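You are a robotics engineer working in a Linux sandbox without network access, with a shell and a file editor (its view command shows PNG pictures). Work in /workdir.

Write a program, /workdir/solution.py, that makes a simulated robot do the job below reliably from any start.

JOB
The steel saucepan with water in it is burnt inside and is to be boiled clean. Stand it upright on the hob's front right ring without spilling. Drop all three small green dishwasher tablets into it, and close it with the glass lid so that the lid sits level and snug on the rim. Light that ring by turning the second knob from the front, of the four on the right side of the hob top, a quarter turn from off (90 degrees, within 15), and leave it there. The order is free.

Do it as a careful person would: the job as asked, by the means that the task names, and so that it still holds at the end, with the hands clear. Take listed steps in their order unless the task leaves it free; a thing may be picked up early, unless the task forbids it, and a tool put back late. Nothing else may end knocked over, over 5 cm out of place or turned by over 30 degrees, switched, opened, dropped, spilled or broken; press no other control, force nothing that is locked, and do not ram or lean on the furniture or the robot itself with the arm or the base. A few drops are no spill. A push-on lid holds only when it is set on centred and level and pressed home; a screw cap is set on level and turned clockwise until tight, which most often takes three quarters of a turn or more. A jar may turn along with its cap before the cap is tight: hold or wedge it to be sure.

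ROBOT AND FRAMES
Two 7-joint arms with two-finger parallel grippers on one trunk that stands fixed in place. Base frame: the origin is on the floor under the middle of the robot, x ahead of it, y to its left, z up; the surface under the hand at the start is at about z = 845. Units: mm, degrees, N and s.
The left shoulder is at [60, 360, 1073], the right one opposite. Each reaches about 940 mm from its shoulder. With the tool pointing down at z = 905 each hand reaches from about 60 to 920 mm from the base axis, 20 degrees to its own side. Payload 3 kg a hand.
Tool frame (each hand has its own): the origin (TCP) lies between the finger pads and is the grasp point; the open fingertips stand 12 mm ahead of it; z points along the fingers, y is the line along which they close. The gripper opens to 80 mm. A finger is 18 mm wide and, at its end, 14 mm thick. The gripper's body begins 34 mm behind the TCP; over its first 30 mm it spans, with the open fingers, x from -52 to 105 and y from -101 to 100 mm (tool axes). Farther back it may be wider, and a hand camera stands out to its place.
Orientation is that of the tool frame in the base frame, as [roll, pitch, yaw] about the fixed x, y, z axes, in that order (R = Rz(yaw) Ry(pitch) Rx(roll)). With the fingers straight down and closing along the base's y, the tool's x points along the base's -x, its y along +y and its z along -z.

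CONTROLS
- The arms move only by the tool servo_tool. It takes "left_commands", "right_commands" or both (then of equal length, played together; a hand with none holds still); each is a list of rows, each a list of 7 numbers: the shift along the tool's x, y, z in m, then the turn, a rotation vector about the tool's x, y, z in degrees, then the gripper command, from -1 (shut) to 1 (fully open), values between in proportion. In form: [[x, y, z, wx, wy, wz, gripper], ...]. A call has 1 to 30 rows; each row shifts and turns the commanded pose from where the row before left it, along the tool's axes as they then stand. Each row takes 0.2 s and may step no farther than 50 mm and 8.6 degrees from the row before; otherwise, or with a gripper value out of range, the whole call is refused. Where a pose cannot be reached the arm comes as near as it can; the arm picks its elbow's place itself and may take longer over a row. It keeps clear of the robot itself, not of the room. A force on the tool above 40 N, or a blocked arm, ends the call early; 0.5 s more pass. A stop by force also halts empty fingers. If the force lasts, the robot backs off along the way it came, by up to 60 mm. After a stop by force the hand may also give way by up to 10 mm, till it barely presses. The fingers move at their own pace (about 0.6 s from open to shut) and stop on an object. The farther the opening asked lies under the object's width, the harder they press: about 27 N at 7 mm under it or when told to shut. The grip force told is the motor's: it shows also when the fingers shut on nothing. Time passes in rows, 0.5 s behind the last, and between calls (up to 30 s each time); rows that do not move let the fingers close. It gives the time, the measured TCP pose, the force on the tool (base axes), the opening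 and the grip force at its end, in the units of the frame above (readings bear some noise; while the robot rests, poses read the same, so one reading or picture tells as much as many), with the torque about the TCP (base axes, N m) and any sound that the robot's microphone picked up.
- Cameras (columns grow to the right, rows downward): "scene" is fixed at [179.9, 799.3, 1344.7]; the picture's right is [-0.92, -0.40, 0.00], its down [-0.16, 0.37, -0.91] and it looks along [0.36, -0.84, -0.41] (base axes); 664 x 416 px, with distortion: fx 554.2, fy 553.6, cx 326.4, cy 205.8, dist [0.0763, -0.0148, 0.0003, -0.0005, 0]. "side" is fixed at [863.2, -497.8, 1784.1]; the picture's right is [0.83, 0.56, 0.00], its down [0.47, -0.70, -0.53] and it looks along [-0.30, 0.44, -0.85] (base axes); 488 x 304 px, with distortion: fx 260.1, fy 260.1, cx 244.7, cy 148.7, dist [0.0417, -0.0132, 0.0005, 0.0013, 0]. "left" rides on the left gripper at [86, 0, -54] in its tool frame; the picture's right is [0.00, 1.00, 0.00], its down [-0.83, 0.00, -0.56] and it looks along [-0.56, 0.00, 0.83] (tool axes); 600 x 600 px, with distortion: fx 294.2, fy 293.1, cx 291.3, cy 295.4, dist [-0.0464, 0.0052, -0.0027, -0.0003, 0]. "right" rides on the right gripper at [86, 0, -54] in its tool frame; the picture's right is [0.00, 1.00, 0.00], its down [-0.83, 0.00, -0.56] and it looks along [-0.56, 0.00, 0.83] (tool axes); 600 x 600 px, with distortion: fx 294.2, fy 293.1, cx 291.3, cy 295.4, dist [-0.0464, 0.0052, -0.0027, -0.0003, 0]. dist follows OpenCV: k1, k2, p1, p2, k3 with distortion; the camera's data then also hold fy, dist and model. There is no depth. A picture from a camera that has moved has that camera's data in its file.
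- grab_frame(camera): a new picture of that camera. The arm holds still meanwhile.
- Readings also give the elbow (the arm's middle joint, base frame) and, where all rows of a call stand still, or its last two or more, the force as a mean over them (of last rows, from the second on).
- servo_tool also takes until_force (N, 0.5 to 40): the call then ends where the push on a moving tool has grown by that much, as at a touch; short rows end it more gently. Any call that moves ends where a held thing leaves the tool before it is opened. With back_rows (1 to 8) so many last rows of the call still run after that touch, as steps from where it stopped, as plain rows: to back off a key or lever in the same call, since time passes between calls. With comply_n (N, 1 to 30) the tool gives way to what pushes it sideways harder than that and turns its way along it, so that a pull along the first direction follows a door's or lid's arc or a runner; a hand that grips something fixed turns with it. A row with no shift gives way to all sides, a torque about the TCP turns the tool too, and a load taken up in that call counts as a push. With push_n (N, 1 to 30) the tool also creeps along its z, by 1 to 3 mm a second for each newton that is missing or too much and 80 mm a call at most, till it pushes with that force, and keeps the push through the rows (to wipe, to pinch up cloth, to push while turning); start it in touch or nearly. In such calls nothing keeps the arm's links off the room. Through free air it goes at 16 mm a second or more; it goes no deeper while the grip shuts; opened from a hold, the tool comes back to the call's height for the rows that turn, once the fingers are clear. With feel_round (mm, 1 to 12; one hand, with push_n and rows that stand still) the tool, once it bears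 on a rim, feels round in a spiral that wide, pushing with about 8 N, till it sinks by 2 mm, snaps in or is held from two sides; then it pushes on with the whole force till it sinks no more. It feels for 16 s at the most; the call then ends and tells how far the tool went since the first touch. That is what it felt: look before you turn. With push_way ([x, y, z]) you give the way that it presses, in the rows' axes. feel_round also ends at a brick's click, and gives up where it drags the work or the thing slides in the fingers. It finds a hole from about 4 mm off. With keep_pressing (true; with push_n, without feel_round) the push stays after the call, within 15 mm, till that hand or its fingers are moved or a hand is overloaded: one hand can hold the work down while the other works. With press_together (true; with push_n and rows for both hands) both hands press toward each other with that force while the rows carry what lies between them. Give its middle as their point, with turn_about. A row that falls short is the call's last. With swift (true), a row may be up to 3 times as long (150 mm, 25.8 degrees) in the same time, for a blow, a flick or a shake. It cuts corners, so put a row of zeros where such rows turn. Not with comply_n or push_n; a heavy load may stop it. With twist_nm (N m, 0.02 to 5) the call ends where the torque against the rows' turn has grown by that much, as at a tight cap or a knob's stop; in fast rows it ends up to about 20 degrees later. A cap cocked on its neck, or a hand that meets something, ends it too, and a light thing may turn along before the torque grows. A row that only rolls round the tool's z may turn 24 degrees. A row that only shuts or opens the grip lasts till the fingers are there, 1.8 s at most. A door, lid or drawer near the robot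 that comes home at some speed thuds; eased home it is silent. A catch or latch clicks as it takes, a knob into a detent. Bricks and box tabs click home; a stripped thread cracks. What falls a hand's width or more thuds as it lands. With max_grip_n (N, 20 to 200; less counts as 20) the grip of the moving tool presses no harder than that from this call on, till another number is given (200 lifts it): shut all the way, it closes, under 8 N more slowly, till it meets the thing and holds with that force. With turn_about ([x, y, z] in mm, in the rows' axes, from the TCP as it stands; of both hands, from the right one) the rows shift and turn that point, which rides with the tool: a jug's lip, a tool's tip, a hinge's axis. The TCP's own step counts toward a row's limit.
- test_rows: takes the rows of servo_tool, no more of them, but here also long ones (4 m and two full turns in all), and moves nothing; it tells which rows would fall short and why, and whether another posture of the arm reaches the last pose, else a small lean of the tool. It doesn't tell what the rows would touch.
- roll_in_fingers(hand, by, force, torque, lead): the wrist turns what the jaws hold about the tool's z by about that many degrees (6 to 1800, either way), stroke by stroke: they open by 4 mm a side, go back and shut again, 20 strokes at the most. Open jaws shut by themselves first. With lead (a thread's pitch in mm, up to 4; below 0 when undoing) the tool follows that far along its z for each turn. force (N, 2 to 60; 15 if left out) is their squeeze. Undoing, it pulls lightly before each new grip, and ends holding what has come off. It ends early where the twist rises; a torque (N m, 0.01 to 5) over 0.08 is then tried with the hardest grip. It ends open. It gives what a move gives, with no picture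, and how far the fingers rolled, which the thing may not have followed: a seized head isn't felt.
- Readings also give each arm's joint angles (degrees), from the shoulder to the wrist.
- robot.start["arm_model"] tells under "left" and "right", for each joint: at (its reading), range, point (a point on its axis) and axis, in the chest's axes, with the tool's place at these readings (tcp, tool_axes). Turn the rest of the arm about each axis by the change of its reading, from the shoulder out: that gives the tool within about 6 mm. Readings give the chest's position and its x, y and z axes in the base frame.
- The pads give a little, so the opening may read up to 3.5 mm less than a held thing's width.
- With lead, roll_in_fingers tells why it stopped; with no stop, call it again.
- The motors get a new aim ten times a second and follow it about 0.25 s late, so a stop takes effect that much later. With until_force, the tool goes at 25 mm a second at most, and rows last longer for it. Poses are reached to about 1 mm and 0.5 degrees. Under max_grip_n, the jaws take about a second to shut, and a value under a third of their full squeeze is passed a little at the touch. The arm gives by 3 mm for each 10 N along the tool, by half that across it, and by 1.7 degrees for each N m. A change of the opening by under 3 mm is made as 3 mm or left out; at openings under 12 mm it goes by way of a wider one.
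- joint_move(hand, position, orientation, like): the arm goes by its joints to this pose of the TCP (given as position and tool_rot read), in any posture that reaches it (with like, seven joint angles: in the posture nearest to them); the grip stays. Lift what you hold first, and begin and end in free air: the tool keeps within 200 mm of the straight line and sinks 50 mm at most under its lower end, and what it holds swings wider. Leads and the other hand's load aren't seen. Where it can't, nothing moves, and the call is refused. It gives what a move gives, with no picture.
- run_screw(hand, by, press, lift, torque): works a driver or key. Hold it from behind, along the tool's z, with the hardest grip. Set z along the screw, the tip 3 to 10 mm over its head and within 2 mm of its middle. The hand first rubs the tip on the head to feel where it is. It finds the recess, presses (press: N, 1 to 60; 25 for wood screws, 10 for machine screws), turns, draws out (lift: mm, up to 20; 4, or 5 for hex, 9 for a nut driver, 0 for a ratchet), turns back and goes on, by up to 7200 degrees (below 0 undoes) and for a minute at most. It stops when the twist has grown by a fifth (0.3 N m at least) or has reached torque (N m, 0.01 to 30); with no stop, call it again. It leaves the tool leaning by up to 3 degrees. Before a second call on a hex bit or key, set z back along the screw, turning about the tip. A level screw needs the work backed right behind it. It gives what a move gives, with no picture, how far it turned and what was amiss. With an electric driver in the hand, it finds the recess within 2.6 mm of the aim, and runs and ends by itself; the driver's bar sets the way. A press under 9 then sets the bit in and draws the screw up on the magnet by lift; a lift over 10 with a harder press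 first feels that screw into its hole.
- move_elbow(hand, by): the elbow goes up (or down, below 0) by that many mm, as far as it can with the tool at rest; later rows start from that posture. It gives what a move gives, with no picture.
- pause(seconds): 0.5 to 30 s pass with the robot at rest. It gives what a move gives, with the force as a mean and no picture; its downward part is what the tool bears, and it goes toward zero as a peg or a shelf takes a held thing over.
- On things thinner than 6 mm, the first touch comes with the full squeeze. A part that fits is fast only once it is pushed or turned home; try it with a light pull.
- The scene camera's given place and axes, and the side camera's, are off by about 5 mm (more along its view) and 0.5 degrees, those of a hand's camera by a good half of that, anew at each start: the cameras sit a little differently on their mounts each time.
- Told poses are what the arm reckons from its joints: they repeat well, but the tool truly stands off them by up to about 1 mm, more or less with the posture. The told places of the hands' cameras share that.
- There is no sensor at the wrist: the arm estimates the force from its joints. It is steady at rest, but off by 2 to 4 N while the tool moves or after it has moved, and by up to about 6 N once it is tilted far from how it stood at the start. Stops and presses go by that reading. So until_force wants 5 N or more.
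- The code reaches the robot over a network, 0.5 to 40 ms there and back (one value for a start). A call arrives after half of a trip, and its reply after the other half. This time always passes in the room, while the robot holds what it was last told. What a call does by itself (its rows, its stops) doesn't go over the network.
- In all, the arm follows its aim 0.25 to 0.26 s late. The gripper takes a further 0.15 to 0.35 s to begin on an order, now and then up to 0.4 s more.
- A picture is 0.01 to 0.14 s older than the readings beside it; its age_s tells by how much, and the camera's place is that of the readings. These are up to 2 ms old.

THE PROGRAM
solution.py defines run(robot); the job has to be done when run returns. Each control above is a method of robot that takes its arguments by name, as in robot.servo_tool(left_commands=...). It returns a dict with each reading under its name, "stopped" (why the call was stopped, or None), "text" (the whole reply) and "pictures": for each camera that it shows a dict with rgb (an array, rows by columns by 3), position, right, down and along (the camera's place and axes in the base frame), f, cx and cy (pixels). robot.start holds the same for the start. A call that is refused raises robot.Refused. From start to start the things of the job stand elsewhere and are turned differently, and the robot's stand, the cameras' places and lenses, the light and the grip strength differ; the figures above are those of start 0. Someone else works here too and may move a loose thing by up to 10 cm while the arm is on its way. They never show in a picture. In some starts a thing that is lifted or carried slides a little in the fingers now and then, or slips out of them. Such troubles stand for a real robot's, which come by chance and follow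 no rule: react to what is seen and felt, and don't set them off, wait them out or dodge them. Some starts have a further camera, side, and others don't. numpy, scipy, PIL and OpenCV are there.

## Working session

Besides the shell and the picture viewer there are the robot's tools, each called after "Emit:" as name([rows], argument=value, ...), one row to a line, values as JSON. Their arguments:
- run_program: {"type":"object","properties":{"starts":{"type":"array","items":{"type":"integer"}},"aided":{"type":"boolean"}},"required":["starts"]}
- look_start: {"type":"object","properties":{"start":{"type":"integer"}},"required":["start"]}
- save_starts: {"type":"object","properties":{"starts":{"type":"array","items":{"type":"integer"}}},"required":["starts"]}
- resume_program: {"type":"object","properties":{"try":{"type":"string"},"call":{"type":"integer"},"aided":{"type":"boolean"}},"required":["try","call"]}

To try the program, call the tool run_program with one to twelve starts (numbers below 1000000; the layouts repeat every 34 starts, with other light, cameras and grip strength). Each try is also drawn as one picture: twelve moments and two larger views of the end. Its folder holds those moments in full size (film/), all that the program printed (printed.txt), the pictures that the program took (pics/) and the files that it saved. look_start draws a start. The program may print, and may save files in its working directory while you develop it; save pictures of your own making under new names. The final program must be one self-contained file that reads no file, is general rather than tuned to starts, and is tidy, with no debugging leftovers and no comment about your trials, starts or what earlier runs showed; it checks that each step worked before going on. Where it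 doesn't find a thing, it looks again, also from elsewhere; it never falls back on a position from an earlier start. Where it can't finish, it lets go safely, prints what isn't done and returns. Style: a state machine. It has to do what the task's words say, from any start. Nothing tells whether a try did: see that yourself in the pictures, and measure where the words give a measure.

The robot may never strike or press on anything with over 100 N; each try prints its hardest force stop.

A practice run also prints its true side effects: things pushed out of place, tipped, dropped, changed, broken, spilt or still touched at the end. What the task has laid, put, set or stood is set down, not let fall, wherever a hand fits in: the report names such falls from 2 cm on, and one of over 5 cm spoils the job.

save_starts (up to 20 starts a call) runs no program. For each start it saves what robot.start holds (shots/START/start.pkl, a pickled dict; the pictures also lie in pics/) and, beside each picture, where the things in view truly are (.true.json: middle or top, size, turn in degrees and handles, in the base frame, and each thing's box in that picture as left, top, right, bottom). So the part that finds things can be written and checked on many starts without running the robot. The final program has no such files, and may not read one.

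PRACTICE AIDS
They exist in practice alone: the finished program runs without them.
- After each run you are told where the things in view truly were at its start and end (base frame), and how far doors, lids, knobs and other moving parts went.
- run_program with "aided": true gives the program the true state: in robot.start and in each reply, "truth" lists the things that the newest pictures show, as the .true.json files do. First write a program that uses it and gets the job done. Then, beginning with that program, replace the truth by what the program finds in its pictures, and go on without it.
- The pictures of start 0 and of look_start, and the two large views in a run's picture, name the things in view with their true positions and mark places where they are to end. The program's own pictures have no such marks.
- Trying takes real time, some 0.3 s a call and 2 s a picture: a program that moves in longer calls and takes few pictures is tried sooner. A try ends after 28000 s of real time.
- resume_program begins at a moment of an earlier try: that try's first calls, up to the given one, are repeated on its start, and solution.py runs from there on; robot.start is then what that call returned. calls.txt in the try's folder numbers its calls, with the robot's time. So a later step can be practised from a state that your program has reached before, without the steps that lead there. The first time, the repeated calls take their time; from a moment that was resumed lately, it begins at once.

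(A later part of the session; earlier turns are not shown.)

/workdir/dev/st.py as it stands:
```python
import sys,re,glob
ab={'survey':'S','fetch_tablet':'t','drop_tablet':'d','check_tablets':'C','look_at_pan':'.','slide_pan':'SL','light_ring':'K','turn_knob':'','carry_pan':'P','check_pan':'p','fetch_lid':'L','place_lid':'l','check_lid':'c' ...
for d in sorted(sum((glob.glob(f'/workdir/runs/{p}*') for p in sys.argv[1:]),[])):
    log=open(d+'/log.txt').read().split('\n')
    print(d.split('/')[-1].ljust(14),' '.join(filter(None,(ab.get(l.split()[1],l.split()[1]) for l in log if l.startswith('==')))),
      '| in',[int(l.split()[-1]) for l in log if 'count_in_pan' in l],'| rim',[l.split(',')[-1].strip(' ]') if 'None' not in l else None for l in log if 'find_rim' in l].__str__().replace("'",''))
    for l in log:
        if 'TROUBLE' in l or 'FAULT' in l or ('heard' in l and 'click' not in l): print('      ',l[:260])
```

Emit:
run_program(starts=[58,59,60,61,62,63,64,65,66,67,87,76])

```text
start 58: the program ran to its end; ended at 215 s after 104 calls; force stops 0; side effects: none; picture: runs/024_start58/film.png
truly, at the start (base frame, mm): saucepan middle [600.0, -292.0, 894.0], turned -84.0 degrees; front right ring top [593.0, 347.0, 893.0], turned -90.0 degrees; dishwasher tablet middle [438.0, 3.0, 852.0], turned -98.0 degrees; dishwasher tablet middle [394.0, -142.0, 852.0], turned 173.0 degrees; dishwasher tablet middle [378.0, -77.0, 852.0], turned -80.0 degrees; saucepan lid middle [650.0, 29.0, 894.0], turned -90.0 degrees; front right hob knob middle [674.0, 174.0, 864.0], turned to 0.0 degrees (shut 0.0, open 160.0); medium burner cap middle [593.0, 347.0, 878.0], turned -90.0 degrees; front left hob knob middle [593.0, 174.0, 864.0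], turned to 0.0 degrees (shut 0.0, open 160.0); pan support middle [712.0, 348.0, 871.0], turned -90.0 degrees; back left hob knob middle [754.0, 174.0, 864.0], turned to 0.0 degrees (shut 0.0, open 160.0); small burner cap middle [834.0, 351.0, 878.0], turned -90.0 degrees; back right hob knob middle [834.0, 174.0, 864.0], turned to 0.0 degrees (shut 0.0, open 160.0); steel trivet middle [651.0, 29.0, 855.0], turned -90.0 degrees; ignition button middle [900.0, 174.0, 859.0], slid to -0.0 (shut 0.0, open 3.0); tablet tub middle [815.0, 10.0, 855.0], turned -90.0 degrees
truly, at the end (base frame, mm): saucepan middle [542.0, 274.0, 942.0], turned -124.0 degrees; front right ring top [593.0, 347.0, 893.0], turned -90.0 degrees; dishwasher tablet middle [569.0, 314.0, 905.0], turned 147.0 degrees; dishwasher tablet middle [574.0, 375.0, 905.0], turned -165.0 degrees; dishwasher tablet middle [626.0, 343.0, 905.0], turned 174.0 degrees; saucepan lid middle [590.0, 342.0, 1009.0], turned -90.0 degrees; front right hob knob middle [674.0, 174.0, 864.0], turned to 89.9 degrees (shut 0.0, open 160.0); large burner cap middle [591.0, 577.0, 878.0], turned -90.0 degrees; mug middle [640.0, -560.0, 892.0], turned -120.0 degrees; medium burner cap middle [593.0, 347.0, 878.0], turned -90.0 degrees; cereal bowl middle [650.0, -730.0, 879.0], turned -90.0 degrees; pan support middle [712.0, 574.0, 871.0], turned -90.0 degrees; oven timer dial middle [419.0, 617.0, 756.0], turned to 0.0 degrees (shut 0.0, open 270.0); oven mode dial middle [419.0, 453.0, 756.0], turned to 0.0 degrees (shut 0.0, open 200.0); oven temperature dial middle [419.0, 386.0, 756.0], turned to 0.0 degrees (shut 0.0, open 260.0)
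truly, parts that move: front right hob knob turns from 0 (shut) to 160 (open) degrees: 0 at the start, 0 to 89.9 on the way, 89.9 at the end; front left hob knob turns from 0 (shut) to 160 (open) degrees: 0 at the start, 0 to 0 on the way, 0 at the end; back left hob knob turns from 0 (shut) to 160 (open) degrees: 0 at the start, 0 to 0 on the way, 0 at the end; back right hob knob turns from 0 (shut) to 160 (open) degrees: 0 at the start, 0 to 0 on the way, 0 at the end; ignition button slides from 0 (shut) to 3 (open) mm: -0 at the start, -0 to -0 on the way, -0 at the end; oven timer dial turns from 0 (shut) to 270 (open) degrees: 0 at the start, 0 to 0 on the way, 0 at the end; oven mode dial turns from 0 (shut) to 200 (open) degrees: 0 at the start, 0 to 0 on the way, 0 at the end; oven temperature dial turns from 0 (shut) to 260 (open) degrees: 0 at the start, 0 to 0 on the way, 0 at the end
The job is done.

start 59: the program ran to its end; ended at 206 s after 107 calls; force stops 0; side effects: none; picture: runs/024_start59/film.png
truly, at the start (base frame, mm): saucepan middle [550.0, -383.0, 894.0], turned -90.0 degrees; front right ring top [543.0, 247.0, 893.0], turned -90.0 degrees; dishwasher tablet middle [416.0, 4.0, 852.0], turned 25.0 degrees; dishwasher tablet middle [382.0, -252.0, 852.0], turned 124.0 degrees; dishwasher tablet middle [416.0, -317.0, 852.0], turned -161.0 degrees; saucepan lid middle [600.0, -71.0, 894.0], turned -90.0 degrees; front right hob knob middle [624.0, 74.0, 864.0], turned to 0.0 degrees (shut 0.0, open 160.0); front left hob knob middle [543.0, 74.0, 864.0], turned to 0.0 degrees (shut 0.0, open 160.0); medium burner cap middle [543.0, 247.0, 878.0], turned -90.0 degrees; mug middle [590.0, -660.0, 892.0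], turned -120.0 degrees; steel trivet middle [601.0, -71.0, 855.0], turned -90.0 degrees; kettle lid middle [854.0, -285.0, 982.0], turned 110.0 degrees; back left hob knob middle [704.0, 74.0, 864.0], turned to 0.0 degrees (shut 0.0, open 160.0); hood visor middle [723.0, 319.0, 1523.0], slid to 0.0 (shut 0.0, open 140.0); pan support middle [662.0, 248.0, 871.0], turned -90.0 degrees
truly, at the end (base frame, mm): saucepan middle [496.0, 180.0, 942.0], turned -126.0 degrees; front right ring top [543.0, 247.0, 893.0], turned -90.0 degrees; dishwasher tablet middle [516.0, 219.0, 905.0], turned -18.0 degrees; dishwasher tablet middle [608.0, 245.0, 911.0], turned -88.0 degrees; dishwasher tablet middle [530.0, 285.0, 905.0], turned 118.0 degrees; saucepan lid middle [545.0, 248.0, 1009.0], turned -75.0 degrees; front right hob knob middle [624.0, 74.0, 864.0], turned to 89.9 degrees (shut 0.0, open 160.0); large burner cap middle [541.0, 477.0, 878.0], turned -90.0 degrees; mug middle [590.0, -660.0, 892.0], turned -120.0 degrees; pan support middle [662.0, 474.0, 871.0], turned -90.0 degrees; medium burner cap middle [543.0, 247.0, 878.0], turned -90.0 degrees; cereal bowl middle [600.0, -830.0, 879.0], turned -90.0 degrees
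truly, parts that move: front right hob knob turns from 0 (shut) to 160 (open) degrees: 0 at the start, 0 to 89.9 on the way, 89.9 at the end; front left hob knob turns from 0 (shut) to 160 (open) degrees: 0 at the start, 0 to 0 on the way, 0 at the end; back left hob knob turns from 0 (shut) to 160 (open) degrees: 0 at the start, 0 to 0 on the way, 0 at the end; hood visor slides from 0 (shut) to 140 (open) mm: 0 at the start, 0 to 0 on the way, 0 at the end; back right hob knob turns from 0 (shut) to 160 (open) degrees: 0 at the start, 0 to 0 on the way, 0 at the end; ignition button slides from 0 (shut) to 3 (open) mm: -0 at the start, -0 to -0 on the way, -0 at the end
The job is done.

start 60: the program ran to its end; ended at 226 s after 113 calls; force stops 0; side effects: none; picture: runs/024_start60/film.png
truly, at the start (base frame, mm): saucepan middle [469.0, -373.0, 894.0], turned -156.0 degrees; front right ring top [593.0, 297.0, 893.0], turned -90.0 degrees; dishwasher tablet middle [501.0, -92.0, 852.0], turned -159.0 degrees; dishwasher tablet middle [467.0, -36.0, 852.0], turned 152.0 degrees; dishwasher tablet middle [500.0, -174.0, 852.0], turned -52.0 degrees; saucepan lid middle [650.0, -21.0, 894.0], turned -90.0 degrees; front right hob knob middle [674.0, 124.0, 864.0], turned to 0.0 degrees (shut 0.0, open 160.0); front left hob knob middle [593.0, 124.0, 864.0], turned to 0.0 degrees (shut 0.0, open 160.0); back left hob knob middle [754.0, 124.0, 864.0], turned to 0.0 degrees (shut 0.0, open 160.0); medium burner cap middle [593.0, 297.0, 878.0], turned -90.0 degrees; pan support middle [712.0, 298.0, 871.0], turned -90.0 degrees; steel trivet middle [651.0, -21.0, 855.0], turned -90.0 degrees; back right hob knob middle [834.0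, 124.0, 864.0], turned to 0.0 degrees (shut 0.0, open 160.0); small burner cap middle [834.0, 301.0, 878.0], turned -90.0 degrees; ignition button middle [900.0, 124.0, 859.0], slid to -0.0 (shut 0.0, open 3.0); tablet tub middle [815.0, -40.0, 855.0], turned -90.0 degrees
truly, at the end (base frame, mm): saucepan middle [542.0, 227.0, 942.0], turned -125.0 degrees; front right ring top [593.0, 297.0, 893.0], turned -90.0 degrees; dishwasher tablet middle [620.0, 290.0, 905.0], turned 173.0 degrees; dishwasher tablet middle [578.0, 275.0, 905.0], turned -108.0 degrees; dishwasher tablet middle [595.0, 330.0, 905.0], turned -35.0 degrees; saucepan lid middle [590.0, 295.0, 1009.0], turned -90.0 degrees; front right hob knob middle [674.0, 124.0, 864.0], turned to 89.9 degrees (shut 0.0, open 160.0); large burner cap middle [591.0, 527.0, 878.0], turned -90.0 degrees; mug middle [640.0, -610.0, 892.0], turned -120.0 degrees; pan support middle [712.0, 525.0, 871.0], turned -90.0 degrees; medium burner cap middle [593.0, 297.0, 878.0], turned -90.0 degrees; oven timer dial middle [419.0, 567.0, 756.0], turned to 0.0 degrees (shut 0.0, open 270.0); cereal bowl middle [650.0, -780.0, 879.0], turned -90.0 degrees; oven mode dial middle [419.0, 403.0, 756.0], turned to 0.0 degrees (shut 0.0, open 200.0)
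truly, parts that move: front right hob knob turns from 0 (shut) to 160 (open) degrees: 0 at the start, 0 to 89.9 on the way, 89.9 at the end; front left hob knob turns from 0 (shut) to 160 (open) degrees: 0 at the start, 0 to 0 on the way, 0 at the end; back left hob knob turns from 0 (shut) to 160 (open) degrees: 0 at the start, 0 to 0 on the way, 0 at the end; back right hob knob turns from 0 (shut) to 160 (open) degrees: 0 at the start, 0 to 0 on the way, 0 at the end; ignition button slides from 0 (shut) to 3 (open) mm: -0 at the start, -0 to -0 on the way, -0 at the end; hood visor slides from 0 (shut) to 140 (open) mm: 0 at the start, 0 to 0 on the way, 0 at the end; oven timer dial turns from 0 (shut) to 270 (open) degrees: 0 at the start, 0 to 0 on the way, 0 at the end; oven mode dial turns from 0 (shut) to 200 (open) degrees: 0 at the start, 0 to 0 on the way, 0 at the end
The job is done.

start 61: the program ran to its end; ended at 241 s after 115 calls; force stops 0; side effects: none; picture: runs/024_start61/film.png
truly, at the start (base frame, mm): saucepan middle [583.0, -344.0, 894.0], turned -1.0 degrees; front right ring top [643.0, 247.0, 893.0], turned -90.0 degrees; dishwasher tablet middle [573.0, -56.0, 852.0], turned 4.0 degrees; dishwasher tablet middle [471.0, -80.0, 852.0], turned 169.0 degrees; dishwasher tablet middle [485.0, 27.0, 852.0], turned 168.0 degrees; saucepan lid middle [700.0, -71.0, 894.0], turned -90.0 degrees; front right hob knob middle [724.0, 74.0, 864.0], turned to 0.0 degrees (shut 0.0, open 160.0); medium burner cap middle [643.0, 247.0, 878.0], turned -90.0 degrees; front left hob knob middle [643.0, 74.0, 864.0], turned to 0.0 degrees (shut 0.0, open 160.0); pan support middle [762.0, 248.0, 871.0], turned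 -90.0 degrees; back left hob knob middle [804.0, 74.0, 864.0], turned to 0.0 degrees (shut 0.0, open 160.0); steel trivet middle [701.0, -71.0, 855.0], turned -90.0 degrees
truly, at the end (base frame, mm): saucepan middle [590.0, 177.0, 942.0], turned -125.0 degrees; front right ring top [643.0, 247.0, 893.0], turned -90.0 degrees; dishwasher tablet middle [675.0, 250.0, 905.0], turned -177.0 degrees; dishwasher tablet middle [619.0, 285.0, 905.0], turned 20.0 degrees; dishwasher tablet middle [617.0, 221.0, 905.0], turned 61.0 degrees; saucepan lid middle [639.0, 245.0, 1009.0], turned -90.0 degrees; front right hob knob middle [724.0, 74.0, 864.0], turned to 89.2 degrees (shut 0.0, open 160.0); large burner cap middle [641.0, 477.0, 878.0], turned -90.0 degrees; mug middle [690.0, -660.0, 892.0], turned -120.0 degrees; pan support middle [762.0, 474.0, 871.0], turned -90.0 degrees
truly, parts that move: front right hob knob turns from 0 (shut) to 160 (open) degrees: 0 at the start, 0 to 89.2 on the way, 89.2 at the end; front left hob knob turns from 0 (shut) to 160 (open) degrees: 0 at the start, 0 to 0 on the way, 0 at the end; back left hob knob turns from 0 (shut) to 160 (open) degrees: 0 at the start, 0 to 0 on the way, 0 at the end; oven temperature dial turns from 0 (shut) to 260 (open) degrees: 0 at the start, 0 to 0 on the way, 0 at the end; oven mode dial turns from 0 (shut) to 200 (open) degrees: 0 at the start, 0 to 0 on the way, 0 at the end; back right hob knob turns from 0 (shut) to 160 (open) degrees: 0 at the start, 0 to 0 on the way, 0 at the end; ignition button slides from 0 (shut) to 3 (open) mm: -0 at the start, -0 to -0 on the way, -0 at the end; oven timer dial turns from 0 (shut) to 270 (open) degrees: 0 at the start, 0 to 0 on the way, 0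 at the end
The job is done.

start 62: the program ran to its end; ended at 234 s after 115 calls; force stops 0; side effects: none; picture: runs/024_start62/film.png
truly, at the start (base frame, mm): saucepan middle [446.0, -263.0, 894.0], turned 175.0 degrees; front right ring top [593.0, 297.0, 893.0], turned -90.0 degrees; dishwasher tablet middle [434.0, -62.0, 852.0], turned 139.0 degrees; dishwasher tablet middle [516.0, 3.0, 852.0], turned 125.0 degrees; dishwasher tablet middle [447.0, 10.0, 852.0], turned 11.0 degrees; saucepan lid middle [650.0, -21.0, 894.0], turned -90.0 degrees; front right hob knob middle [674.0, 124.0, 864.0], turned to 0.0 degrees (shut 0.0, open 160.0); front left hob knob middle [593.0, 124.0, 864.0], turned to 0.0 degrees (shut 0.0, open 160.0); medium burner cap middle [593.0, 297.0, 878.0], turned -90.0 degrees; pan support middle [712.0, 298.0, 871.0], turned -90.0 degrees; back left hob knob middle [754.0, 124.0, 864.0], turned to 0.0 degrees (shut 0.0, open 160.0); steel trivet middle [651.0, -21.0, 855.0], turned -90.0 degrees; back right hob knob middle [834.0, 124.0, 864.0], turned to 0.0 degrees (shut 0.0, open 160.0); small burner cap middle [834.0, 301.0, 878.0], turned -90.0 degrees; kettle lid middle [904.0, -235.0, 982.0], turned 110.0 degrees
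truly, at the end (base frame, mm): saucepan middle [541.0, 229.0, 942.0], turned -126.0 degrees; front right ring top [593.0, 297.0, 893.0], turned -90.0 degrees; dishwasher tablet middle [582.0, 335.0, 905.0], turned -158.0 degrees; dishwasher tablet middle [642.0, 298.0, 905.0], turned -96.0 degrees; dishwasher tablet middle [574.0, 272.0, 905.0], turned 147.0 degrees; saucepan lid middle [590.0, 296.0, 1009.0], turned -90.0 degrees; front right hob knob middle [674.0, 124.0, 864.0], turned to 90.3 degrees (shut 0.0, open 160.0); large burner cap middle [591.0, 527.0, 878.0], turned -90.0 degrees; mug middle [640.0, -610.0, 892.0], turned -120.0 degrees; pan support middle [712.0, 524.0, 871.0], turned -90.0 degrees; medium burner cap middle [593.0, 297.0, 878.0], turned -90.0 degrees; cereal bowl middle [650.0, -780.0, 879.0], turned -90.0 degrees
truly, parts that move: front right hob knob turns from 0 (shut) to 160 (open) degrees: 0 at the start, 0 to 90.3 on the way, 90.3 at the end; front left hob knob turns from 0 (shut) to 160 (open) degrees: 0 at the start, 0 to 0 on the way, 0 at the end; back left hob knob turns from 0 (shut) to 160 (open) degrees: 0 at the start, 0 to 0 on the way, 0 at the end; back right hob knob turns from 0 (shut) to 160 (open) degrees: 0 at the start, 0 to 0 on the way, 0 at the end; ignition button slides from 0 (shut) to 3 (open) mm: -0 at the start, -0 to -0 on the way, -0 at the end; oven mode dial turns from 0 (shut) to 200 (open) degrees: 0 at the start, 0 to 0 on the way, 0 at the end; oven timer dial turns from 0 (shut) to 270 (open) degrees: 0 at the start, 0 to 0 on the way, 0 at the end; oven temperature dial turns from 0 (shut) to 260 (open) degrees: 0 at the start, 0 to 0 on the way, 0 at the end
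The job is done.

start 63: the program ran to its end; ended at 370 s after 184 calls; force stops 0; side effects: none; picture: runs/024_start63/film.png
truly, at the start (base frame, mm): saucepan middle [600.0, -333.0, 894.0], turned -90.0 degrees; front right ring top [593.0, 297.0, 893.0], turned -90.0 degrees; dishwasher tablet middle [427.0, 232.0, 852.0], turned 175.0 degrees; dishwasher tablet middle [493.0, 14.0, 852.0], turned -54.0 degrees; dishwasher tablet middle [377.0, -145.0, 852.0], turned 38.0 degrees; saucepan lid middle [650.0, -21.0, 894.0], turned -90.0 degrees; front right hob knob middle [674.0, 124.0, 864.0], turned to 0.0 degrees (shut 0.0, open 160.0); medium burner cap middle [593.0, 297.0, 878.0], turned -90.0 degrees; front left hob knob middle [593.0, 124.0, 864.0], turned to 0.0 degrees (shut 0.0, open 160.0); pan support middle [712.0, 298.0, 871.0], turned -90.0 degrees; back left hob knob middle [754.0, 124.0, 864.0], turned to 0.0 degrees (shut 0.0, open 160.0); steel trivet middle [651.0, -21.0, 855.0], turned -90.0 degrees; small burner cap middle [834.0, 301.0, 878.0], turned -90.0 degrees; back right hob knob middle [834.0, 124.0, 864.0], turned to 0.0 degrees (shut 0.0, open 160.0); kettle lid middle [904.0, -234.0, 982.0], turned 110.0 degrees; large burner cap middle [591.0, 527.0, 878.0], turned -90.0 degrees
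truly, at the end (base frame, mm): saucepan middle [541.0, 226.0, 942.0], turned -125.0 degrees; front right ring top [593.0, 297.0, 893.0], turned -90.0 degrees; dishwasher tablet middle [575.0, 280.0, 905.0], turned 60.0 degrees; dishwasher tablet middle [616.0, 292.0, 905.0], turned -103.0 degrees; dishwasher tablet middle [580.0, 334.0, 905.0], turned 20.0 degrees; saucepan lid middle [589.0, 294.0, 1009.0], turned -90.0 degrees; front right hob knob middle [674.0, 124.0, 864.0], turned to 89.4 degrees (shut 0.0, open 160.0); large burner cap middle [591.0, 527.0, 878.0], turned -90.0 degrees; mug middle [640.0, -610.0, 892.0], turned -120.0 degrees; pan support middle [712.0, 525.0, 871.0], turned -90.0 degrees; medium burner cap middle [593.0, 297.0, 878.0], turned -90.0 degrees; oven timer dial middle [419.0, 567.0, 756.0], turned to 0.0 degrees (shut 0.0, open 270.0); cereal bowl middle [650.0, -780.0, 879.0], turned -90.0 degrees; oven mode dial middle [419.0, 403.0, 756.0], turned to 0.0 degrees (shut 0.0, open 200.0)
truly, parts that move: front right hob knob turns from 0 (shut) to 160 (open) degrees: 0 at the start, 0 to 89.4 on the way, 89.4 at the end; front left hob knob turns from 0 (shut) to 160 (open) degrees: 0 at the start, 0 to 0 on the way, 0 at the end; back left hob knob turns from 0 (shut) to 160 (open) degrees: 0 at the start, 0 to 0 on the way, 0 at the end; back right hob knob turns from 0 (shut) to 160 (open) degrees: 0 at the start, 0 to 0 on the way, 0 at the end; ignition button slides from 0 (shut) to 3 (open) mm: -0 at the start, -0 to -0 on the way, -0 at the end; oven timer dial turns from 0 (shut) to 270 (open) degrees: 0 at the start, 0 to 0 on the way, 0 at the end; oven mode dial turns from 0 (shut) to 200 (open) degrees: 0 at the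 start, 0 to 0 on the way, 0 at the end; top drawer slides from 0 (shut) to 475 (open) mm: 0 at the start, 0 to 0 on the way, 0 at the end
light_ring: the knob does not stand as it should
light_ring: the knob does not stand as it should
light_ring: the knob does not stand as it should
The job is done.

start 64: the program ran to its end; ended at 255 s after 116 calls; force stops 0; side effects: none; picture: runs/024_start64/film.png
truly, at the start (base frame, mm): saucepan middle [520.0, -379.0, 894.0], turned -25.0 degrees; front right ring top [593.0, 247.0, 893.0], turned -90.0 degrees; dishwasher tablet middle [421.0, 51.0, 852.0], turned -15.0 degrees; dishwasher tablet middle [423.0, -101.0, 852.0], turned -172.0 degrees; dishwasher tablet middle [519.0, -99.0, 852.0], turned 149.0 degrees; saucepan lid middle [650.0, -71.0, 894.0], turned -90.0 degrees; front right hob knob middle [674.0, 74.0, 864.0], turned to 0.0 degrees (shut 0.0, open 160.0); front left hob knob middle [593.0, 74.0, 864.0], turned to 0.0 degrees (shut 0.0, open 160.0); medium burner cap middle [593.0, 247.0, 878.0], turned -90.0 degrees; pan support middle [712.0, 248.0, 871.0], turned -90.0 degrees; back left hob knob middle [754.0, 74.0, 864.0], turned to 0.0 degrees (shut 0.0, open 160.0); steel trivet middle [651.0, -71.0, 855.0], turned -90.0 degrees
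truly, at the end (base frame, mm): saucepan middle [540.0, 176.0, 942.0], turned -124.0 degrees; front right ring top [593.0, 247.0, 893.0], turned -90.0 degrees; dishwasher tablet middle [571.0, 226.0, 905.0], turned -140.0 degrees; dishwasher tablet middle [577.0, 293.0, 905.0], turned 28.0 degrees; dishwasher tablet middle [634.0, 248.0, 905.0], turned -8.0 degrees; saucepan lid middle [587.0, 245.0, 1009.0], turned -90.0 degrees; front right hob knob middle [674.0, 74.0, 864.0], turned to 89.0 degrees (shut 0.0, open 160.0); large burner cap middle [591.0, 477.0, 878.0], turned -90.0 degrees; mug middle [640.0, -660.0, 892.0], turned -120.0 degrees; pan support middle [712.0, 475.0, 871.0], turned -90.0 degrees; oven timer dial middle [419.0, 517.0, 756.0], turned to 0.0 degrees (shut 0.0, open 270.0); medium burner cap middle [593.0, 247.0, 878.0], turned -90.0 degrees
truly, parts that move: front right hob knob turns from 0 (shut) to 160 (open) degrees: 0 at the start, 0 to 89 on the way, 89 at the end; front left hob knob turns from 0 (shut) to 160 (open) degrees: 0 at the start, 0 to 0 on the way, 0 at the end; back left hob knob turns from 0 (shut) to 160 (open) degrees: 0 at the start, 0 to 0 on the way, 0 at the end; back right hob knob turns from 0 (shut) to 160 (open) degrees: 0 at the start, 0 to 0 on the way, 0 at the end; oven timer dial turns from 0 (shut) to 270 (open) degrees: 0 at the start, 0 to 0 on the way, 0 at the end; top drawer slides from 0 (shut) to 475 (open) mm: 0 at the start, 0 to 0 on the way, 0 at the end; oven temperature dial turns from 0 (shut) to 260 (open) degrees: 0 at the start, 0 to 0 on the way, 0 at the end; oven mode dial turns from 0 (shut) to 200 (open) degrees: 0 at the start, 0 to 0 on the way, 0 at the end
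The job is done.

start 65: the program ran to its end; ended at 201 s after 103 calls; force stops 0; side effects: none; picture: runs/024_start65/film.png
truly, at the start (base frame, mm): saucepan middle [415.0, -363.0, 894.0], turned -97.0 degrees; front right ring top [593.0, 297.0, 893.0], turned -90.0 degrees; dishwasher tablet middle [435.0, -75.0, 852.0], turned 86.0 degrees; dishwasher tablet middle [640.0, -177.0, 852.0], turned -11.0 degrees; dishwasher tablet middle [438.0, 0.0, 852.0], turned 138.0 degrees; saucepan lid middle [650.0, -21.0, 894.0], turned -90.0 degrees; front right hob knob middle [674.0, 124.0, 864.0], turned to 0.0 degrees (shut 0.0, open 160.0); medium burner cap middle [593.0, 297.0, 878.0], turned -90.0 degrees; front left hob knob middle [593.0, 124.0, 864.0], turned to 0.0 degrees (shut 0.0, open 160.0); pan support middle [712.0, 298.0, 871.0], turned -90.0 degrees; back left hob knob middle [754.0, 124.0, 864.0], turned to 0.0 degrees (shut 0.0, open 160.0); steel trivet middle [651.0, -21.0, 855.0], turned -90.0 degrees; kettle lid middle [904.0, -235.0, 982.0], turned 110.0 degrees; small burner cap middle [834.0, 301.0, 878.0], turned -90.0 degrees; back right hob knob middle [834.0, 124.0, 864.0], turned to 0.0 degrees (shut 0.0, open 160.0); hood visor middle [773.0, 369.0, 1523.0], slid to 0.0 (shut 0.0, open 140.0)
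truly, at the end (base frame, mm): saucepan middle [545.0, 232.0, 942.0], turned -125.0 degrees; front right ring top [593.0, 297.0, 893.0], turned -90.0 degrees; dishwasher tablet middle [557.0, 321.0, 905.0], turned 56.0 degrees; dishwasher tablet middle [640.0, 289.0, 905.0], turned -81.0 degrees; dishwasher tablet middle [559.0, 279.0, 905.0], turned 136.0 degrees; saucepan lid middle [594.0, 300.0, 1009.0], turned -88.0 degrees; front right hob knob middle [674.0, 124.0, 864.0], turned to 90.0 degrees (shut 0.0, open 160.0); large burner cap middle [591.0, 527.0, 878.0], turned -90.0 degrees; mug middle [640.0, -610.0, 892.0], turned -120.0 degrees; pan support middle [712.0, 524.0, 871.0], turned -90.0 degrees; medium burner cap middle [593.0, 297.0, 878.0], turned -90.0 degrees; cereal bowl middle [650.0, -780.0, 879.0], turned -90.0 degrees
truly, parts that move: front right hob knob turns from 0 (shut) to 160 (open) degrees: 0 at the start, 0 to 90 on the way, 90 at the end; front left hob knob turns from 0 (shut) to 160 (open) degrees: 0 at the start, 0 to 0 on the way, 0 at the end; back left hob knob turns from 0 (shut) to 160 (open) degrees: 0 at the start, 0 to 0 on the way, 0 at the end; back right hob knob turns from 0 (shut) to 160 (open) degrees: 0 at the start, 0 to 0 on the way, 0 at the end; hood visor slides from 0 (shut) to 140 (open) mm: 0 at the start, 0 to 0 on the way, 0 at the end; ignition button slides from 0 (shut) to 3 (open) mm: -0 at the start, -0 to -0 on the way, -0 at the end; oven mode dial turns from 0 (shut) to 200 (open) degrees: 0 at the start, 0 to 0 on the way, 0 at the end; top drawer slides from 0 (shut) to 475 (open) mm: 0 at the start, 0 to 0 on the way, 0 at the end
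The job is done.

start 66: the program ran to its end; ended at 229 s after 112 calls; force stops 0; side effects: none; picture: runs/024_start66/film.png
truly, at the start (base frame, mm): saucepan middle [504.0, -360.0, 894.0], turned -155.0 degrees; front right ring top [593.0, 297.0, 893.0], turned -90.0 degrees; dishwasher tablet middle [434.0, 222.0, 852.0], turned 97.0 degrees; dishwasher tablet middle [367.0, -144.0, 852.0], turned 9.0 degrees; dishwasher tablet middle [454.0, -45.0, 852.0], turned -137.0 degrees; saucepan lid middle [650.0, -21.0, 894.0], turned -90.0 degrees; front right hob knob middle [674.0, 124.0, 864.0], turned to 0.0 degrees (shut 0.0, open 160.0); medium burner cap middle [593.0, 297.0, 878.0], turned -90.0 degrees; front left hob knob middle [593.0, 124.0, 864.0], turned to 0.0 degrees (shut 0.0, open 160.0); pan support middle [712.0, 298.0, 871.0], turned -90.0 degrees; back left hob knob middle [754.0, 124.0, 864.0], turned to 0.0 degrees (shut 0.0, open 160.0); steel trivet middle [651.0, -21.0, 855.0], turned -90.0 degrees; small burner cap middle [834.0, 301.0, 878.0], turned -90.0 degrees; back right hob knob middle [834.0, 124.0, 864.0], turned to 0.0 degrees (shut 0.0, open 160.0)
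truly, at the end (base frame, mm): saucepan middle [542.0, 230.0, 942.0], turned -127.0 degrees; front right ring top [593.0, 297.0, 893.0], turned -90.0 degrees; dishwasher tablet middle [572.0, 269.0, 905.0], turned -44.0 degrees; dishwasher tablet middle [585.0, 331.0, 905.0], turned 38.0 degrees; dishwasher tablet middle [630.0, 289.0, 905.0], turned -49.0 degrees; saucepan lid middle [593.0, 297.0, 1009.0], turned -90.0 degrees; front right hob knob middle [674.0, 124.0, 864.0], turned to 89.7 degrees (shut 0.0, open 160.0); large burner cap middle [591.0, 527.0, 878.0], turned -90.0 degrees; mug middle [640.0, -610.0, 892.0], turned -120.0 degrees; pan support middle [712.0, 524.0, 871.0], turned -90.0 degrees; medium burner cap middle [593.0, 297.0, 878.0], turned -90.0 degrees; cereal bowl middle [650.0, -780.0, 879.0], turned -90.0 degrees
truly, parts that move: front right hob knob turns from 0 (shut) to 160 (open) degrees: 0 at the start, 0 to 89.7 on the way, 89.7 at the end; front left hob knob turns from 0 (shut) to 160 (open) degrees: 0 at the start, 0 to 0 on the way, 0 at the end; back left hob knob turns from 0 (shut) to 160 (open) degrees: 0 at the start, 0 to 0 on the way, 0 at the end; back right hob knob turns from 0 (shut) to 160 (open) degrees: 0 at the start, 0 to 0 on the way, 0 at the end; ignition button slides from 0 (shut) to 3 (open) mm: -0 at the start, -0 to -0 on the way, -0 at the end; oven mode dial turns from 0 (shut) to 200 (open) degrees: 0 at the start, 0 to 0 on the way, 0 at the end
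The job is done.

start 67: the program ran to its end; ended at 231 s after 113 calls; force stops 0; side effects: none; picture: runs/024_start67/film.png
truly, at the start (base frame, mm): saucepan middle [508.0, -343.0, 894.0], turned -166.0 degrees; front right ring top [643.0, 297.0, 893.0], turned -90.0 degrees; dishwasher tablet middle [552.0, 0.0, 852.0], turned 92.0 degrees; dishwasher tablet middle [472.0, 165.0, 852.0], turned -25.0 degrees; dishwasher tablet middle [500.0, -26.0, 852.0], turned 37.0 degrees; saucepan lid middle [700.0, -21.0, 894.0], turned -90.0 degrees; front right hob knob middle [724.0, 124.0, 864.0], turned to 0.0 degrees (shut 0.0, open 160.0); medium burner cap middle [643.0, 297.0, 878.0], turned -90.0 degrees; front left hob knob middle [643.0, 124.0, 864.0], turned to 0.0 degrees (shut 0.0, open 160.0); kettle lid middle [954.0, -234.0, 982.0], turned 110.0 degrees; pan support middle [762.0, 298.0, 871.0], turned -90.0 degrees
truly, at the end (base frame, mm): saucepan middle [591.0, 226.0, 942.0], turned -125.0 degrees; front right ring top [643.0, 297.0, 893.0], turned -90.0 degrees; dishwasher tablet middle [682.0, 294.0, 905.0], turned 90.0 degrees; dishwasher tablet middle [617.0, 259.0, 905.0], turned 44.0 degrees; dishwasher tablet middle [630.0, 337.0, 905.0], turned 22.0 degrees; saucepan lid middle [639.0, 294.0, 1009.0], turned -90.0 degrees; front right hob knob middle [724.0, 124.0, 864.0], turned to 88.9 degrees (shut 0.0, open 160.0); large burner cap middle [641.0, 527.0, 878.0], turned -90.0 degrees; mug middle [690.0, -610.0, 892.0], turned -120.0 degrees; oven timer dial middle [469.0, 567.0, 756.0], turned to 0.0 degrees (shut 0.0, open 270.0); medium burner cap middle [643.0, 297.0, 878.0], turned -90.0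 degrees; pan support middle [762.0, 525.0, 871.0], turned -90.0 degrees; oven mode dial middle [469.0, 403.0, 756.0], turned to 0.0 degrees (shut 0.0, open 200.0)
truly, parts that move: front right hob knob turns from 0 (shut) to 160 (open) degrees: 0 at the start, 0 to 88.9 on the way, 88.9 at the end; front left hob knob turns from 0 (shut) to 160 (open) degrees: 0 at the start, 0 to 0 on the way, 0 at the end; back left hob knob turns from 0 (shut) to 160 (open) degrees: 0 at the start, 0 to 0 on the way, 0 at the end; oven temperature dial turns from 0 (shut) to 260 (open) degrees: 0 at the start, 0 to 0 on the way, 0 at the end; back right hob knob turns from 0 (shut) to 160 (open) degrees: 0 at the start, 0 to 0 on the way, 0 at the end; oven timer dial turns from 0 (shut) to 270 (open) degrees: 0 at the start, 0 to 0 on the way, 0 at the end; oven mode dial turns from 0 (shut) to 200 (open) degrees: 0 at the start, 0 to 0 on the way, 0 at the end; ignition button slides from 0 (shut) to 3 (open) mm: -0 at the start, -0 to -0 on the way, -0 at the end
The job is done.

start 87: the program ran to its end; ended at 325 s after 153 calls; force stops 0; side effects: none; picture: runs/024_start87/film.png
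truly, at the start (base frame, mm): saucepan middle [569.0, -273.0, 894.0], turned 175.0 degrees; front right ring top [643.0, 347.0, 893.0], turned -90.0 degrees; dishwasher tablet middle [550.0, -86.0, 852.0], turned 93.0 degrees; dishwasher tablet middle [612.0, -114.0, 852.0], turned 74.0 degrees; dishwasher tablet middle [390.0, -107.0, 852.0], turned 162.0 degrees; saucepan lid middle [700.0, 29.0, 894.0], turned -90.0 degrees; front right hob knob middle [724.0, 174.0, 864.0], turned to 0.0 degrees (shut 0.0, open 160.0); medium burner cap middle [643.0, 347.0, 878.0], turned -90.0 degrees; front left hob knob middle [643.0, 174.0, 864.0], turned to 0.0 degrees (shut 0.0, open 160.0); pan support middle [762.0, 348.0, 871.0], turned -90.0 degrees; back left hob knob middle [804.0, 174.0, 864.0], turned to 0.0 degrees (shut 0.0, open 160.0); steel trivet middle [701.0, 29.0, 855.0], turned -90.0 degrees; small burner cap middle [884.0, 351.0, 878.0], turned -90.0 degrees
truly, at the end (base frame, mm): saucepan middle [569.0, -273.0, 894.0], turned 174.0 degrees; front right ring top [643.0, 347.0, 893.0], turned -90.0 degrees; dishwasher tablet middle [668.0, -311.0, 857.0], turned 19.0 degrees; dishwasher tablet middle [615.0, -113.0, 852.0], turned 75.0 degrees; dishwasher tablet middle [616.0, -277.0, 857.0], turned 86.0 degrees; saucepan lid middle [700.0, 29.0, 894.0], turned -90.0 degrees; front right hob knob middle [724.0, 174.0, 864.0], turned to 0.0 degrees (shut 0.0, open 160.0); large burner cap middle [641.0, 577.0, 878.0], turned -90.0 degrees; mug middle [690.0, -560.0, 892.0], turned -120.0 degrees; medium burner cap middle [643.0, 347.0, 878.0], turned -90.0 degrees; oven timer dial middle [469.0, 617.0, 756.0], turned to 0.0 degrees (shut 0.0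, open 270.0); oven mode dial middle [469.0, 453.0, 756.0], turned to 0.0 degrees (shut 0.0, open 200.0); cereal bowl middle [700.0, -730.0, 879.0], turned -90.0 degrees; pan support middle [762.0, 575.0, 871.0], turned -90.0 degrees; oven temperature dial middle [469.0, 386.0, 756.0], turned to 0.0 degrees (shut 0.0, open 260.0)
truly, parts that move: front right hob knob turns from 0 (shut) to 160 (open) degrees: 0 at the start, 0 to 0 on the way, 0 at the end; front left hob knob turns from 0 (shut) to 160 (open) degrees: 0 at the start, 0 to 0 on the way, 0 at the end; back left hob knob turns from 0 (shut) to 160 (open) degrees: 0 at the start, 0 to 0 on the way, 0 at the end; oven temperature dial turns from 0 (shut) to 260 (open) degrees: 0 at the start, 0 to 0 on the way, 0 at the end; back right hob knob turns from 0 (shut) to 160 (open) degrees: 0 at the start, 0 to 0 on the way, 0 at the end; oven timer dial turns from 0 (shut) to 270 (open) degrees: 0 at the start, 0 to 0 on the way, 0 at the end; oven mode dial turns from 0 (shut) to 200 (open) degrees: 0 at the start, 0 to 0 on the way, 0 at the end; top drawer slides from 0 (shut) to 475 (open) mm: 0 at the start, 0 to 0 on the way, 0 at the end
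fetch_tablet: the right hand does not hold the tablet: its fingers are 42 mm apart
fetch_tablet: the right hand does not hold the tablet: its fingers are 42 mm apart
fetch_tablet: the right hand does not hold the tablet: its fingers are 42 mm apart
fetch_tablet: the right hand does not hold the tablet: its fingers are 42 mm apart
fetch_tablet: the right hand does not hold the tablet: its fingers are 42 mm apart
Not done: three tablets in the pan, pan on the ring, ring lit, lid on

start 76: the program ran to its end; ended at 232 s after 113 calls; force stops 0; side effects: none; picture: runs/024_start76/film.png
truly, at the start (base frame, mm): saucepan middle [591.0, -260.0, 894.0], turned 172.0 degrees; front right ring top [643.0, 297.0, 893.0], turned -90.0 degrees; dishwasher tablet middle [495.0, 31.0, 852.0], turned 42.0 degrees; dishwasher tablet middle [551.0, -96.0, 852.0], turned 60.0 degrees; dishwasher tablet middle [475.0, -85.0, 852.0], turned 50.0 degrees; saucepan lid middle [700.0, -21.0, 894.0], turned -90.0 degrees; front right hob knob middle [724.0, 124.0, 864.0], turned to 0.0 degrees (shut 0.0, open 160.0); front left hob knob middle [643.0, 124.0, 864.0], turned to 0.0 degrees (shut 0.0, open 160.0); medium burner cap middle [643.0, 297.0, 878.0], turned -90.0 degrees; pan support middle [762.0, 298.0, 871.0], turned -90.0 degrees; back left hob knob middle [804.0, 124.0, 864.0], turned to 0.0 degrees (shut 0.0, open 160.0); steel trivet middle [701.0, -21.0, 855.0], turned -90.0 degrees; back right hob knob middle [884.0, 124.0, 864.0], turned to 0.0 degrees (shut 0.0, open 160.0); small burner cap middle [884.0, 301.0, 878.0], turned -90.0 degrees
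truly, at the end (base frame, mm): saucepan middle [590.0, 227.0, 942.0], turned -125.0 degrees; front right ring top [643.0, 297.0, 893.0], turned -90.0 degrees; dishwasher tablet middle [625.0, 280.0, 905.0], turned 156.0 degrees; dishwasher tablet middle [634.0, 345.0, 905.0], turned 18.0 degrees; dishwasher tablet middle [686.0, 326.0, 905.0], turned 93.0 degrees; saucepan lid middle [639.0, 294.0, 1009.0], turned -90.0 degrees; front right hob knob middle [724.0, 124.0, 864.0], turned to 88.2 degrees (shut 0.0, open 160.0); large burner cap middle [641.0, 527.0, 878.0], turned -90.0 degrees; mug middle [690.0, -610.0, 892.0], turned -120.0 degrees; medium burner cap middle [643.0, 297.0, 878.0], turned -90.0 degrees; pan support middle [762.0, 524.0, 871.0], turned -90.0 degrees
truly, parts that move: front right hob knob turns from 0 (shut) to 160 (open) degrees: 0 at the start, 0 to 88.2 on the way, 88.2 at the end; front left hob knob turns from 0 (shut) to 160 (open) degrees: 0 at the start, 0 to 0 on the way, 0 at the end; back left hob knob turns from 0 (shut) to 160 (open) degrees: 0 at the start, 0 to 0 on the way, 0 at the end; back right hob knob turns from 0 (shut) to 160 (open) degrees: 0 at the start, 0 to 0 on the way, 0 at the end; oven mode dial turns from 0 (shut) to 200 (open) degrees: 0 at the start, 0 to 0 on the way, 0 at the end; top drawer slides from 0 (shut) to 475 (open) mm: 0 at the start, 0 to 0 on the way, 0 at the end; second drawer slides from 0 (shut) to 475 (open) mm: 0 at the start, 0 to 0 on the way, 0 at the end; ignition button slides from 0 (shut) to 3 (open) mm: -0 at the start, -0 to -0 on the way, -0 at the end
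The job is done.
```

```bash
cd /workdir; python3 dev/st.py 024; grep -n -E "plan_tablet|TROUBLE" runs/024_start87/log.txt | cut -c1-200; grep -n -E "read_knob|TROUBLE|find_hob|pic left" runs/024_start63/log.txt | cut -c1-200 | head -60
```

```text
024_start58    S t d t d t d C . K P . p L l c F | in [0, 3] | rim [0.47, 0.55, 0.44, 0.83, 0.86, 0.87, 0.63]
024_start59    S t d t d t d C . K P . p L l c F | in [0, 3] | rim [0.46, 0.46, 0.47, 0.86, 0.82, 0.78, 0.63]
024_start60    S t d t d t d C . SL . . K P . p L l c F | in [0, 3] | rim [0.43, 0.55, 0.42, 0.96, 0.95, 0.82, 0.84, 0.82, 0.72]
024_start61    S t d t d t d C . SL . . K P . p L l c F | in [0, 3] | rim [0.44, 0.45, 0.48, 0.87, 0.84, 0.85, 0.88, 0.85, 0.66]
024_start62    S t d t d t d C . SL . . K P . p L l c F | in [0, 3] | rim [0.51, 0.41, 0.55, 0.88, 0.92, 0.86, 0.86, 0.82, 0.68]
024_start63    S t d t d t d C . K !R S K !R S K !R S K P . p L l c F | in [0, 3, 3, 3, 3] | rim [0.46, 0.45, 0.32, 0.9, 0.74, 0.83, 0.59]
          TROUBLE the knob does not stand as it should
          TROUBLE the knob does not stand as it should
          TROUBLE the knob does not stand as it should
          TROUBLE the knob does not stand as it should
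          TROUBLE the knob does not stand as it should
          TROUBLE the knob does not stand as it should
024_start64    S t d t d t d C . SL . . K P . p L l c F | in [0, 3] | rim [0.47, 0.43, 0.48, 0.84, 0.91, 0.82, 0.79, 0.87, 0.58]
024_start65    S t d t d t d C . K P . p L l c F | in [0, 3] | rim [0.45, 0.55, 0.46, 0.92, 0.88, 0.83, 0.63]
024_start66    S t d t d t d C . SL . . K P . p L l c F | in [0, 3] | rim [0.51, 0.52, 0.52, 0.85, 0.91, 0.92, 0.9, 0.82, 0.66]
024_start67    S t d t d t d C . SL . . K P . p L l c F | in [0, 3] | rim [0.52, 0.56, 0.53, 0.88, 0.86, 0.85, 0.84, 0.83, 0.68]
024_start76    S t d t d t d C . SL . . K P . p L l c F | in [0, 3] | rim [0.53, 0.44, 0.56, 0.82, 0.84, 0.82, 0.74, 0.84, 0.66]
024_start87    S t d t d t !R S t !R S t !R S t !R S t F | in [0, 2, 2, 3, 2] | rim [0.47, 0.59]
          TROUBLE the right hand does not hold the tablet: its fingers are 42 mm apart
          TROUBLE the right hand does not hold the tablet: its fingers are 42 mm apart
          TROUBLE the right hand does not hold the tablet: its fingers are 42 mm apart
          TROUBLE the right hand does not hold the tablet: its fingers are 42 mm apart
          TROUBLE the right hand does not hold the tablet: its fingers are 42 mm apart
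30:     plan_tablet_grasp right Pose(position=array([ 391.5, -108.2,  860. ]), yaw=71.56504821777344, lean=0, roll=0.0) 46.0
33:     plan_tablet_grasp right Pose(position=array([ 390.8, -107.5,  860. ]), yaw=71.56504821777344, lean=0, roll=0.0) 46.0
47:     plan_tablet_grasp right Pose(position=array([550.1, -85.4, 860. ]), yaw=360.0, lean=0, roll=0.0) 46.0
50:     plan_tablet_grasp right Pose(position=array([551.1, -86.9, 860. ]), yaw=360.0, lean=0, roll=0.0) 46.0
64:     plan_tablet_grasp right Pose(position=array([ 612.1, -114.7,  861. ]), yaw=277.3007583618164, lean=-12, roll=0.0) 66.5751527199708
67:     plan_tablet_grasp right Pose(position=array([ 612.9, -116. ,  861. ]), yaw=278.05460357666016, lean=-12, roll=0.0) 66.5751527199708
71:   TROUBLE the right hand does not hold the tablet: its fingers are 42 mm apart
100:     plan_tablet_grasp right Pose(position=array([ 613.4, -116.1,  861. ]), yaw=278.74488067626953, lean=-12, roll=0.0) 66.5751527199708
104:     plan_tablet_grasp right Pose(position=array([ 613.9, -115.4,  861. ]), yaw=278.05460357666016, lean=-12, roll=0.0) 66.5751527199708
108:   TROUBLE the right hand does not hold the tablet: its fingers are 42 mm apart
138:     plan_tablet_grasp right Pose(position=array([ 613.7, -113.3,  861. ]), yaw=278.47589111328125, lean=-12, roll=0.0) 66.5751527199708
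142:     plan_tablet_grasp right Pose(position=array([ 614. , -111.1,  861. ]), yaw=278.7448425292969, lean=-12, roll=0.0) 66.5751527199708
146:   TROUBLE the right hand does not hold the tablet: its fingers are 42 mm apart
176:     plan_tablet_grasp right Pose(position=array([ 615.1, -116.8,  860. ]), yaw=279.96376037597656, lean=0, roll=0.0) 66.5751527199708
180:     plan_tablet_grasp right Pose(position=array([ 614.8, -115.5,  860. ]), yaw=279.96376037597656, lean=0, roll=0.0) 66.5751527199708
184:   TROUBLE the right hand does not hold the tablet: its fingers are 42 mm apart
214:     plan_tablet_grasp right Pose(position=array([ 613.8, -112.8,  861. ]), yaw=278.47589111328125, lean=-12, roll=0.0) 66.5751527199708
218:     plan_tablet_grasp right Pose(position=array([ 614.7, -110.9,  861. ]), yaw=278.74488067626953, lean=-12, roll=0.0) 66.5751527199708
222:   TROUBLE the right hand does not hold the tablet: its fingers are 42 mm apart
5:  3 pic left
7:  5 pic left
9:  7 pic left
20:     find_hob Hob(ring=array([590.8, 297.2, 893. ]), knobs=array([[591.5, 123. , 878. ],
90:  57 pic left
91:     read_knob (array([674.8, 126.1, 878. ]), np.float64(86.26258087158203))
100:  66 pic left
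101:     read_knob None
103:  68 pic left
104:     read_knob None
106:  70 pic left
107:     read_knob None
108:   TROUBLE the knob does not stand as it should
109:   TROUBLE the knob does not stand as it should
117:  74 pic left
119:  76 pic left
121:  78 pic left
140:  91 pic left
141:     read_knob None
143:  93 pic left
144:     read_knob None
146:  95 pic left
147:     read_knob None
149:  97 pic left
150:     read_knob None
151:   TROUBLE the knob does not stand as it should
152:   TROUBLE the knob does not stand as it should
160:  101 pic left
162:  103 pic left
164:  105 pic left
184:  119 pic left
185:     read_knob None
187:  121 pic left
188:     read_knob None
190:  123 pic left
191:     read_knob None
193:  125 pic left
194:     read_knob None
195:   TROUBLE the knob does not stand as it should
196:   TROUBLE the knob does not stand as it should
204:  129 pic left
206:  131 pic left
208:  133 pic left
227:  146 pic left
228:     read_knob None
230:  148 pic left
231:     read_knob (array([675.2, 125.8, 878. ]), np.float64(176.7698895931244))
260:  167 pic left
264:  169 pic left
267:  171 pic left
275:  177 pic left
282:  181 pic left
```

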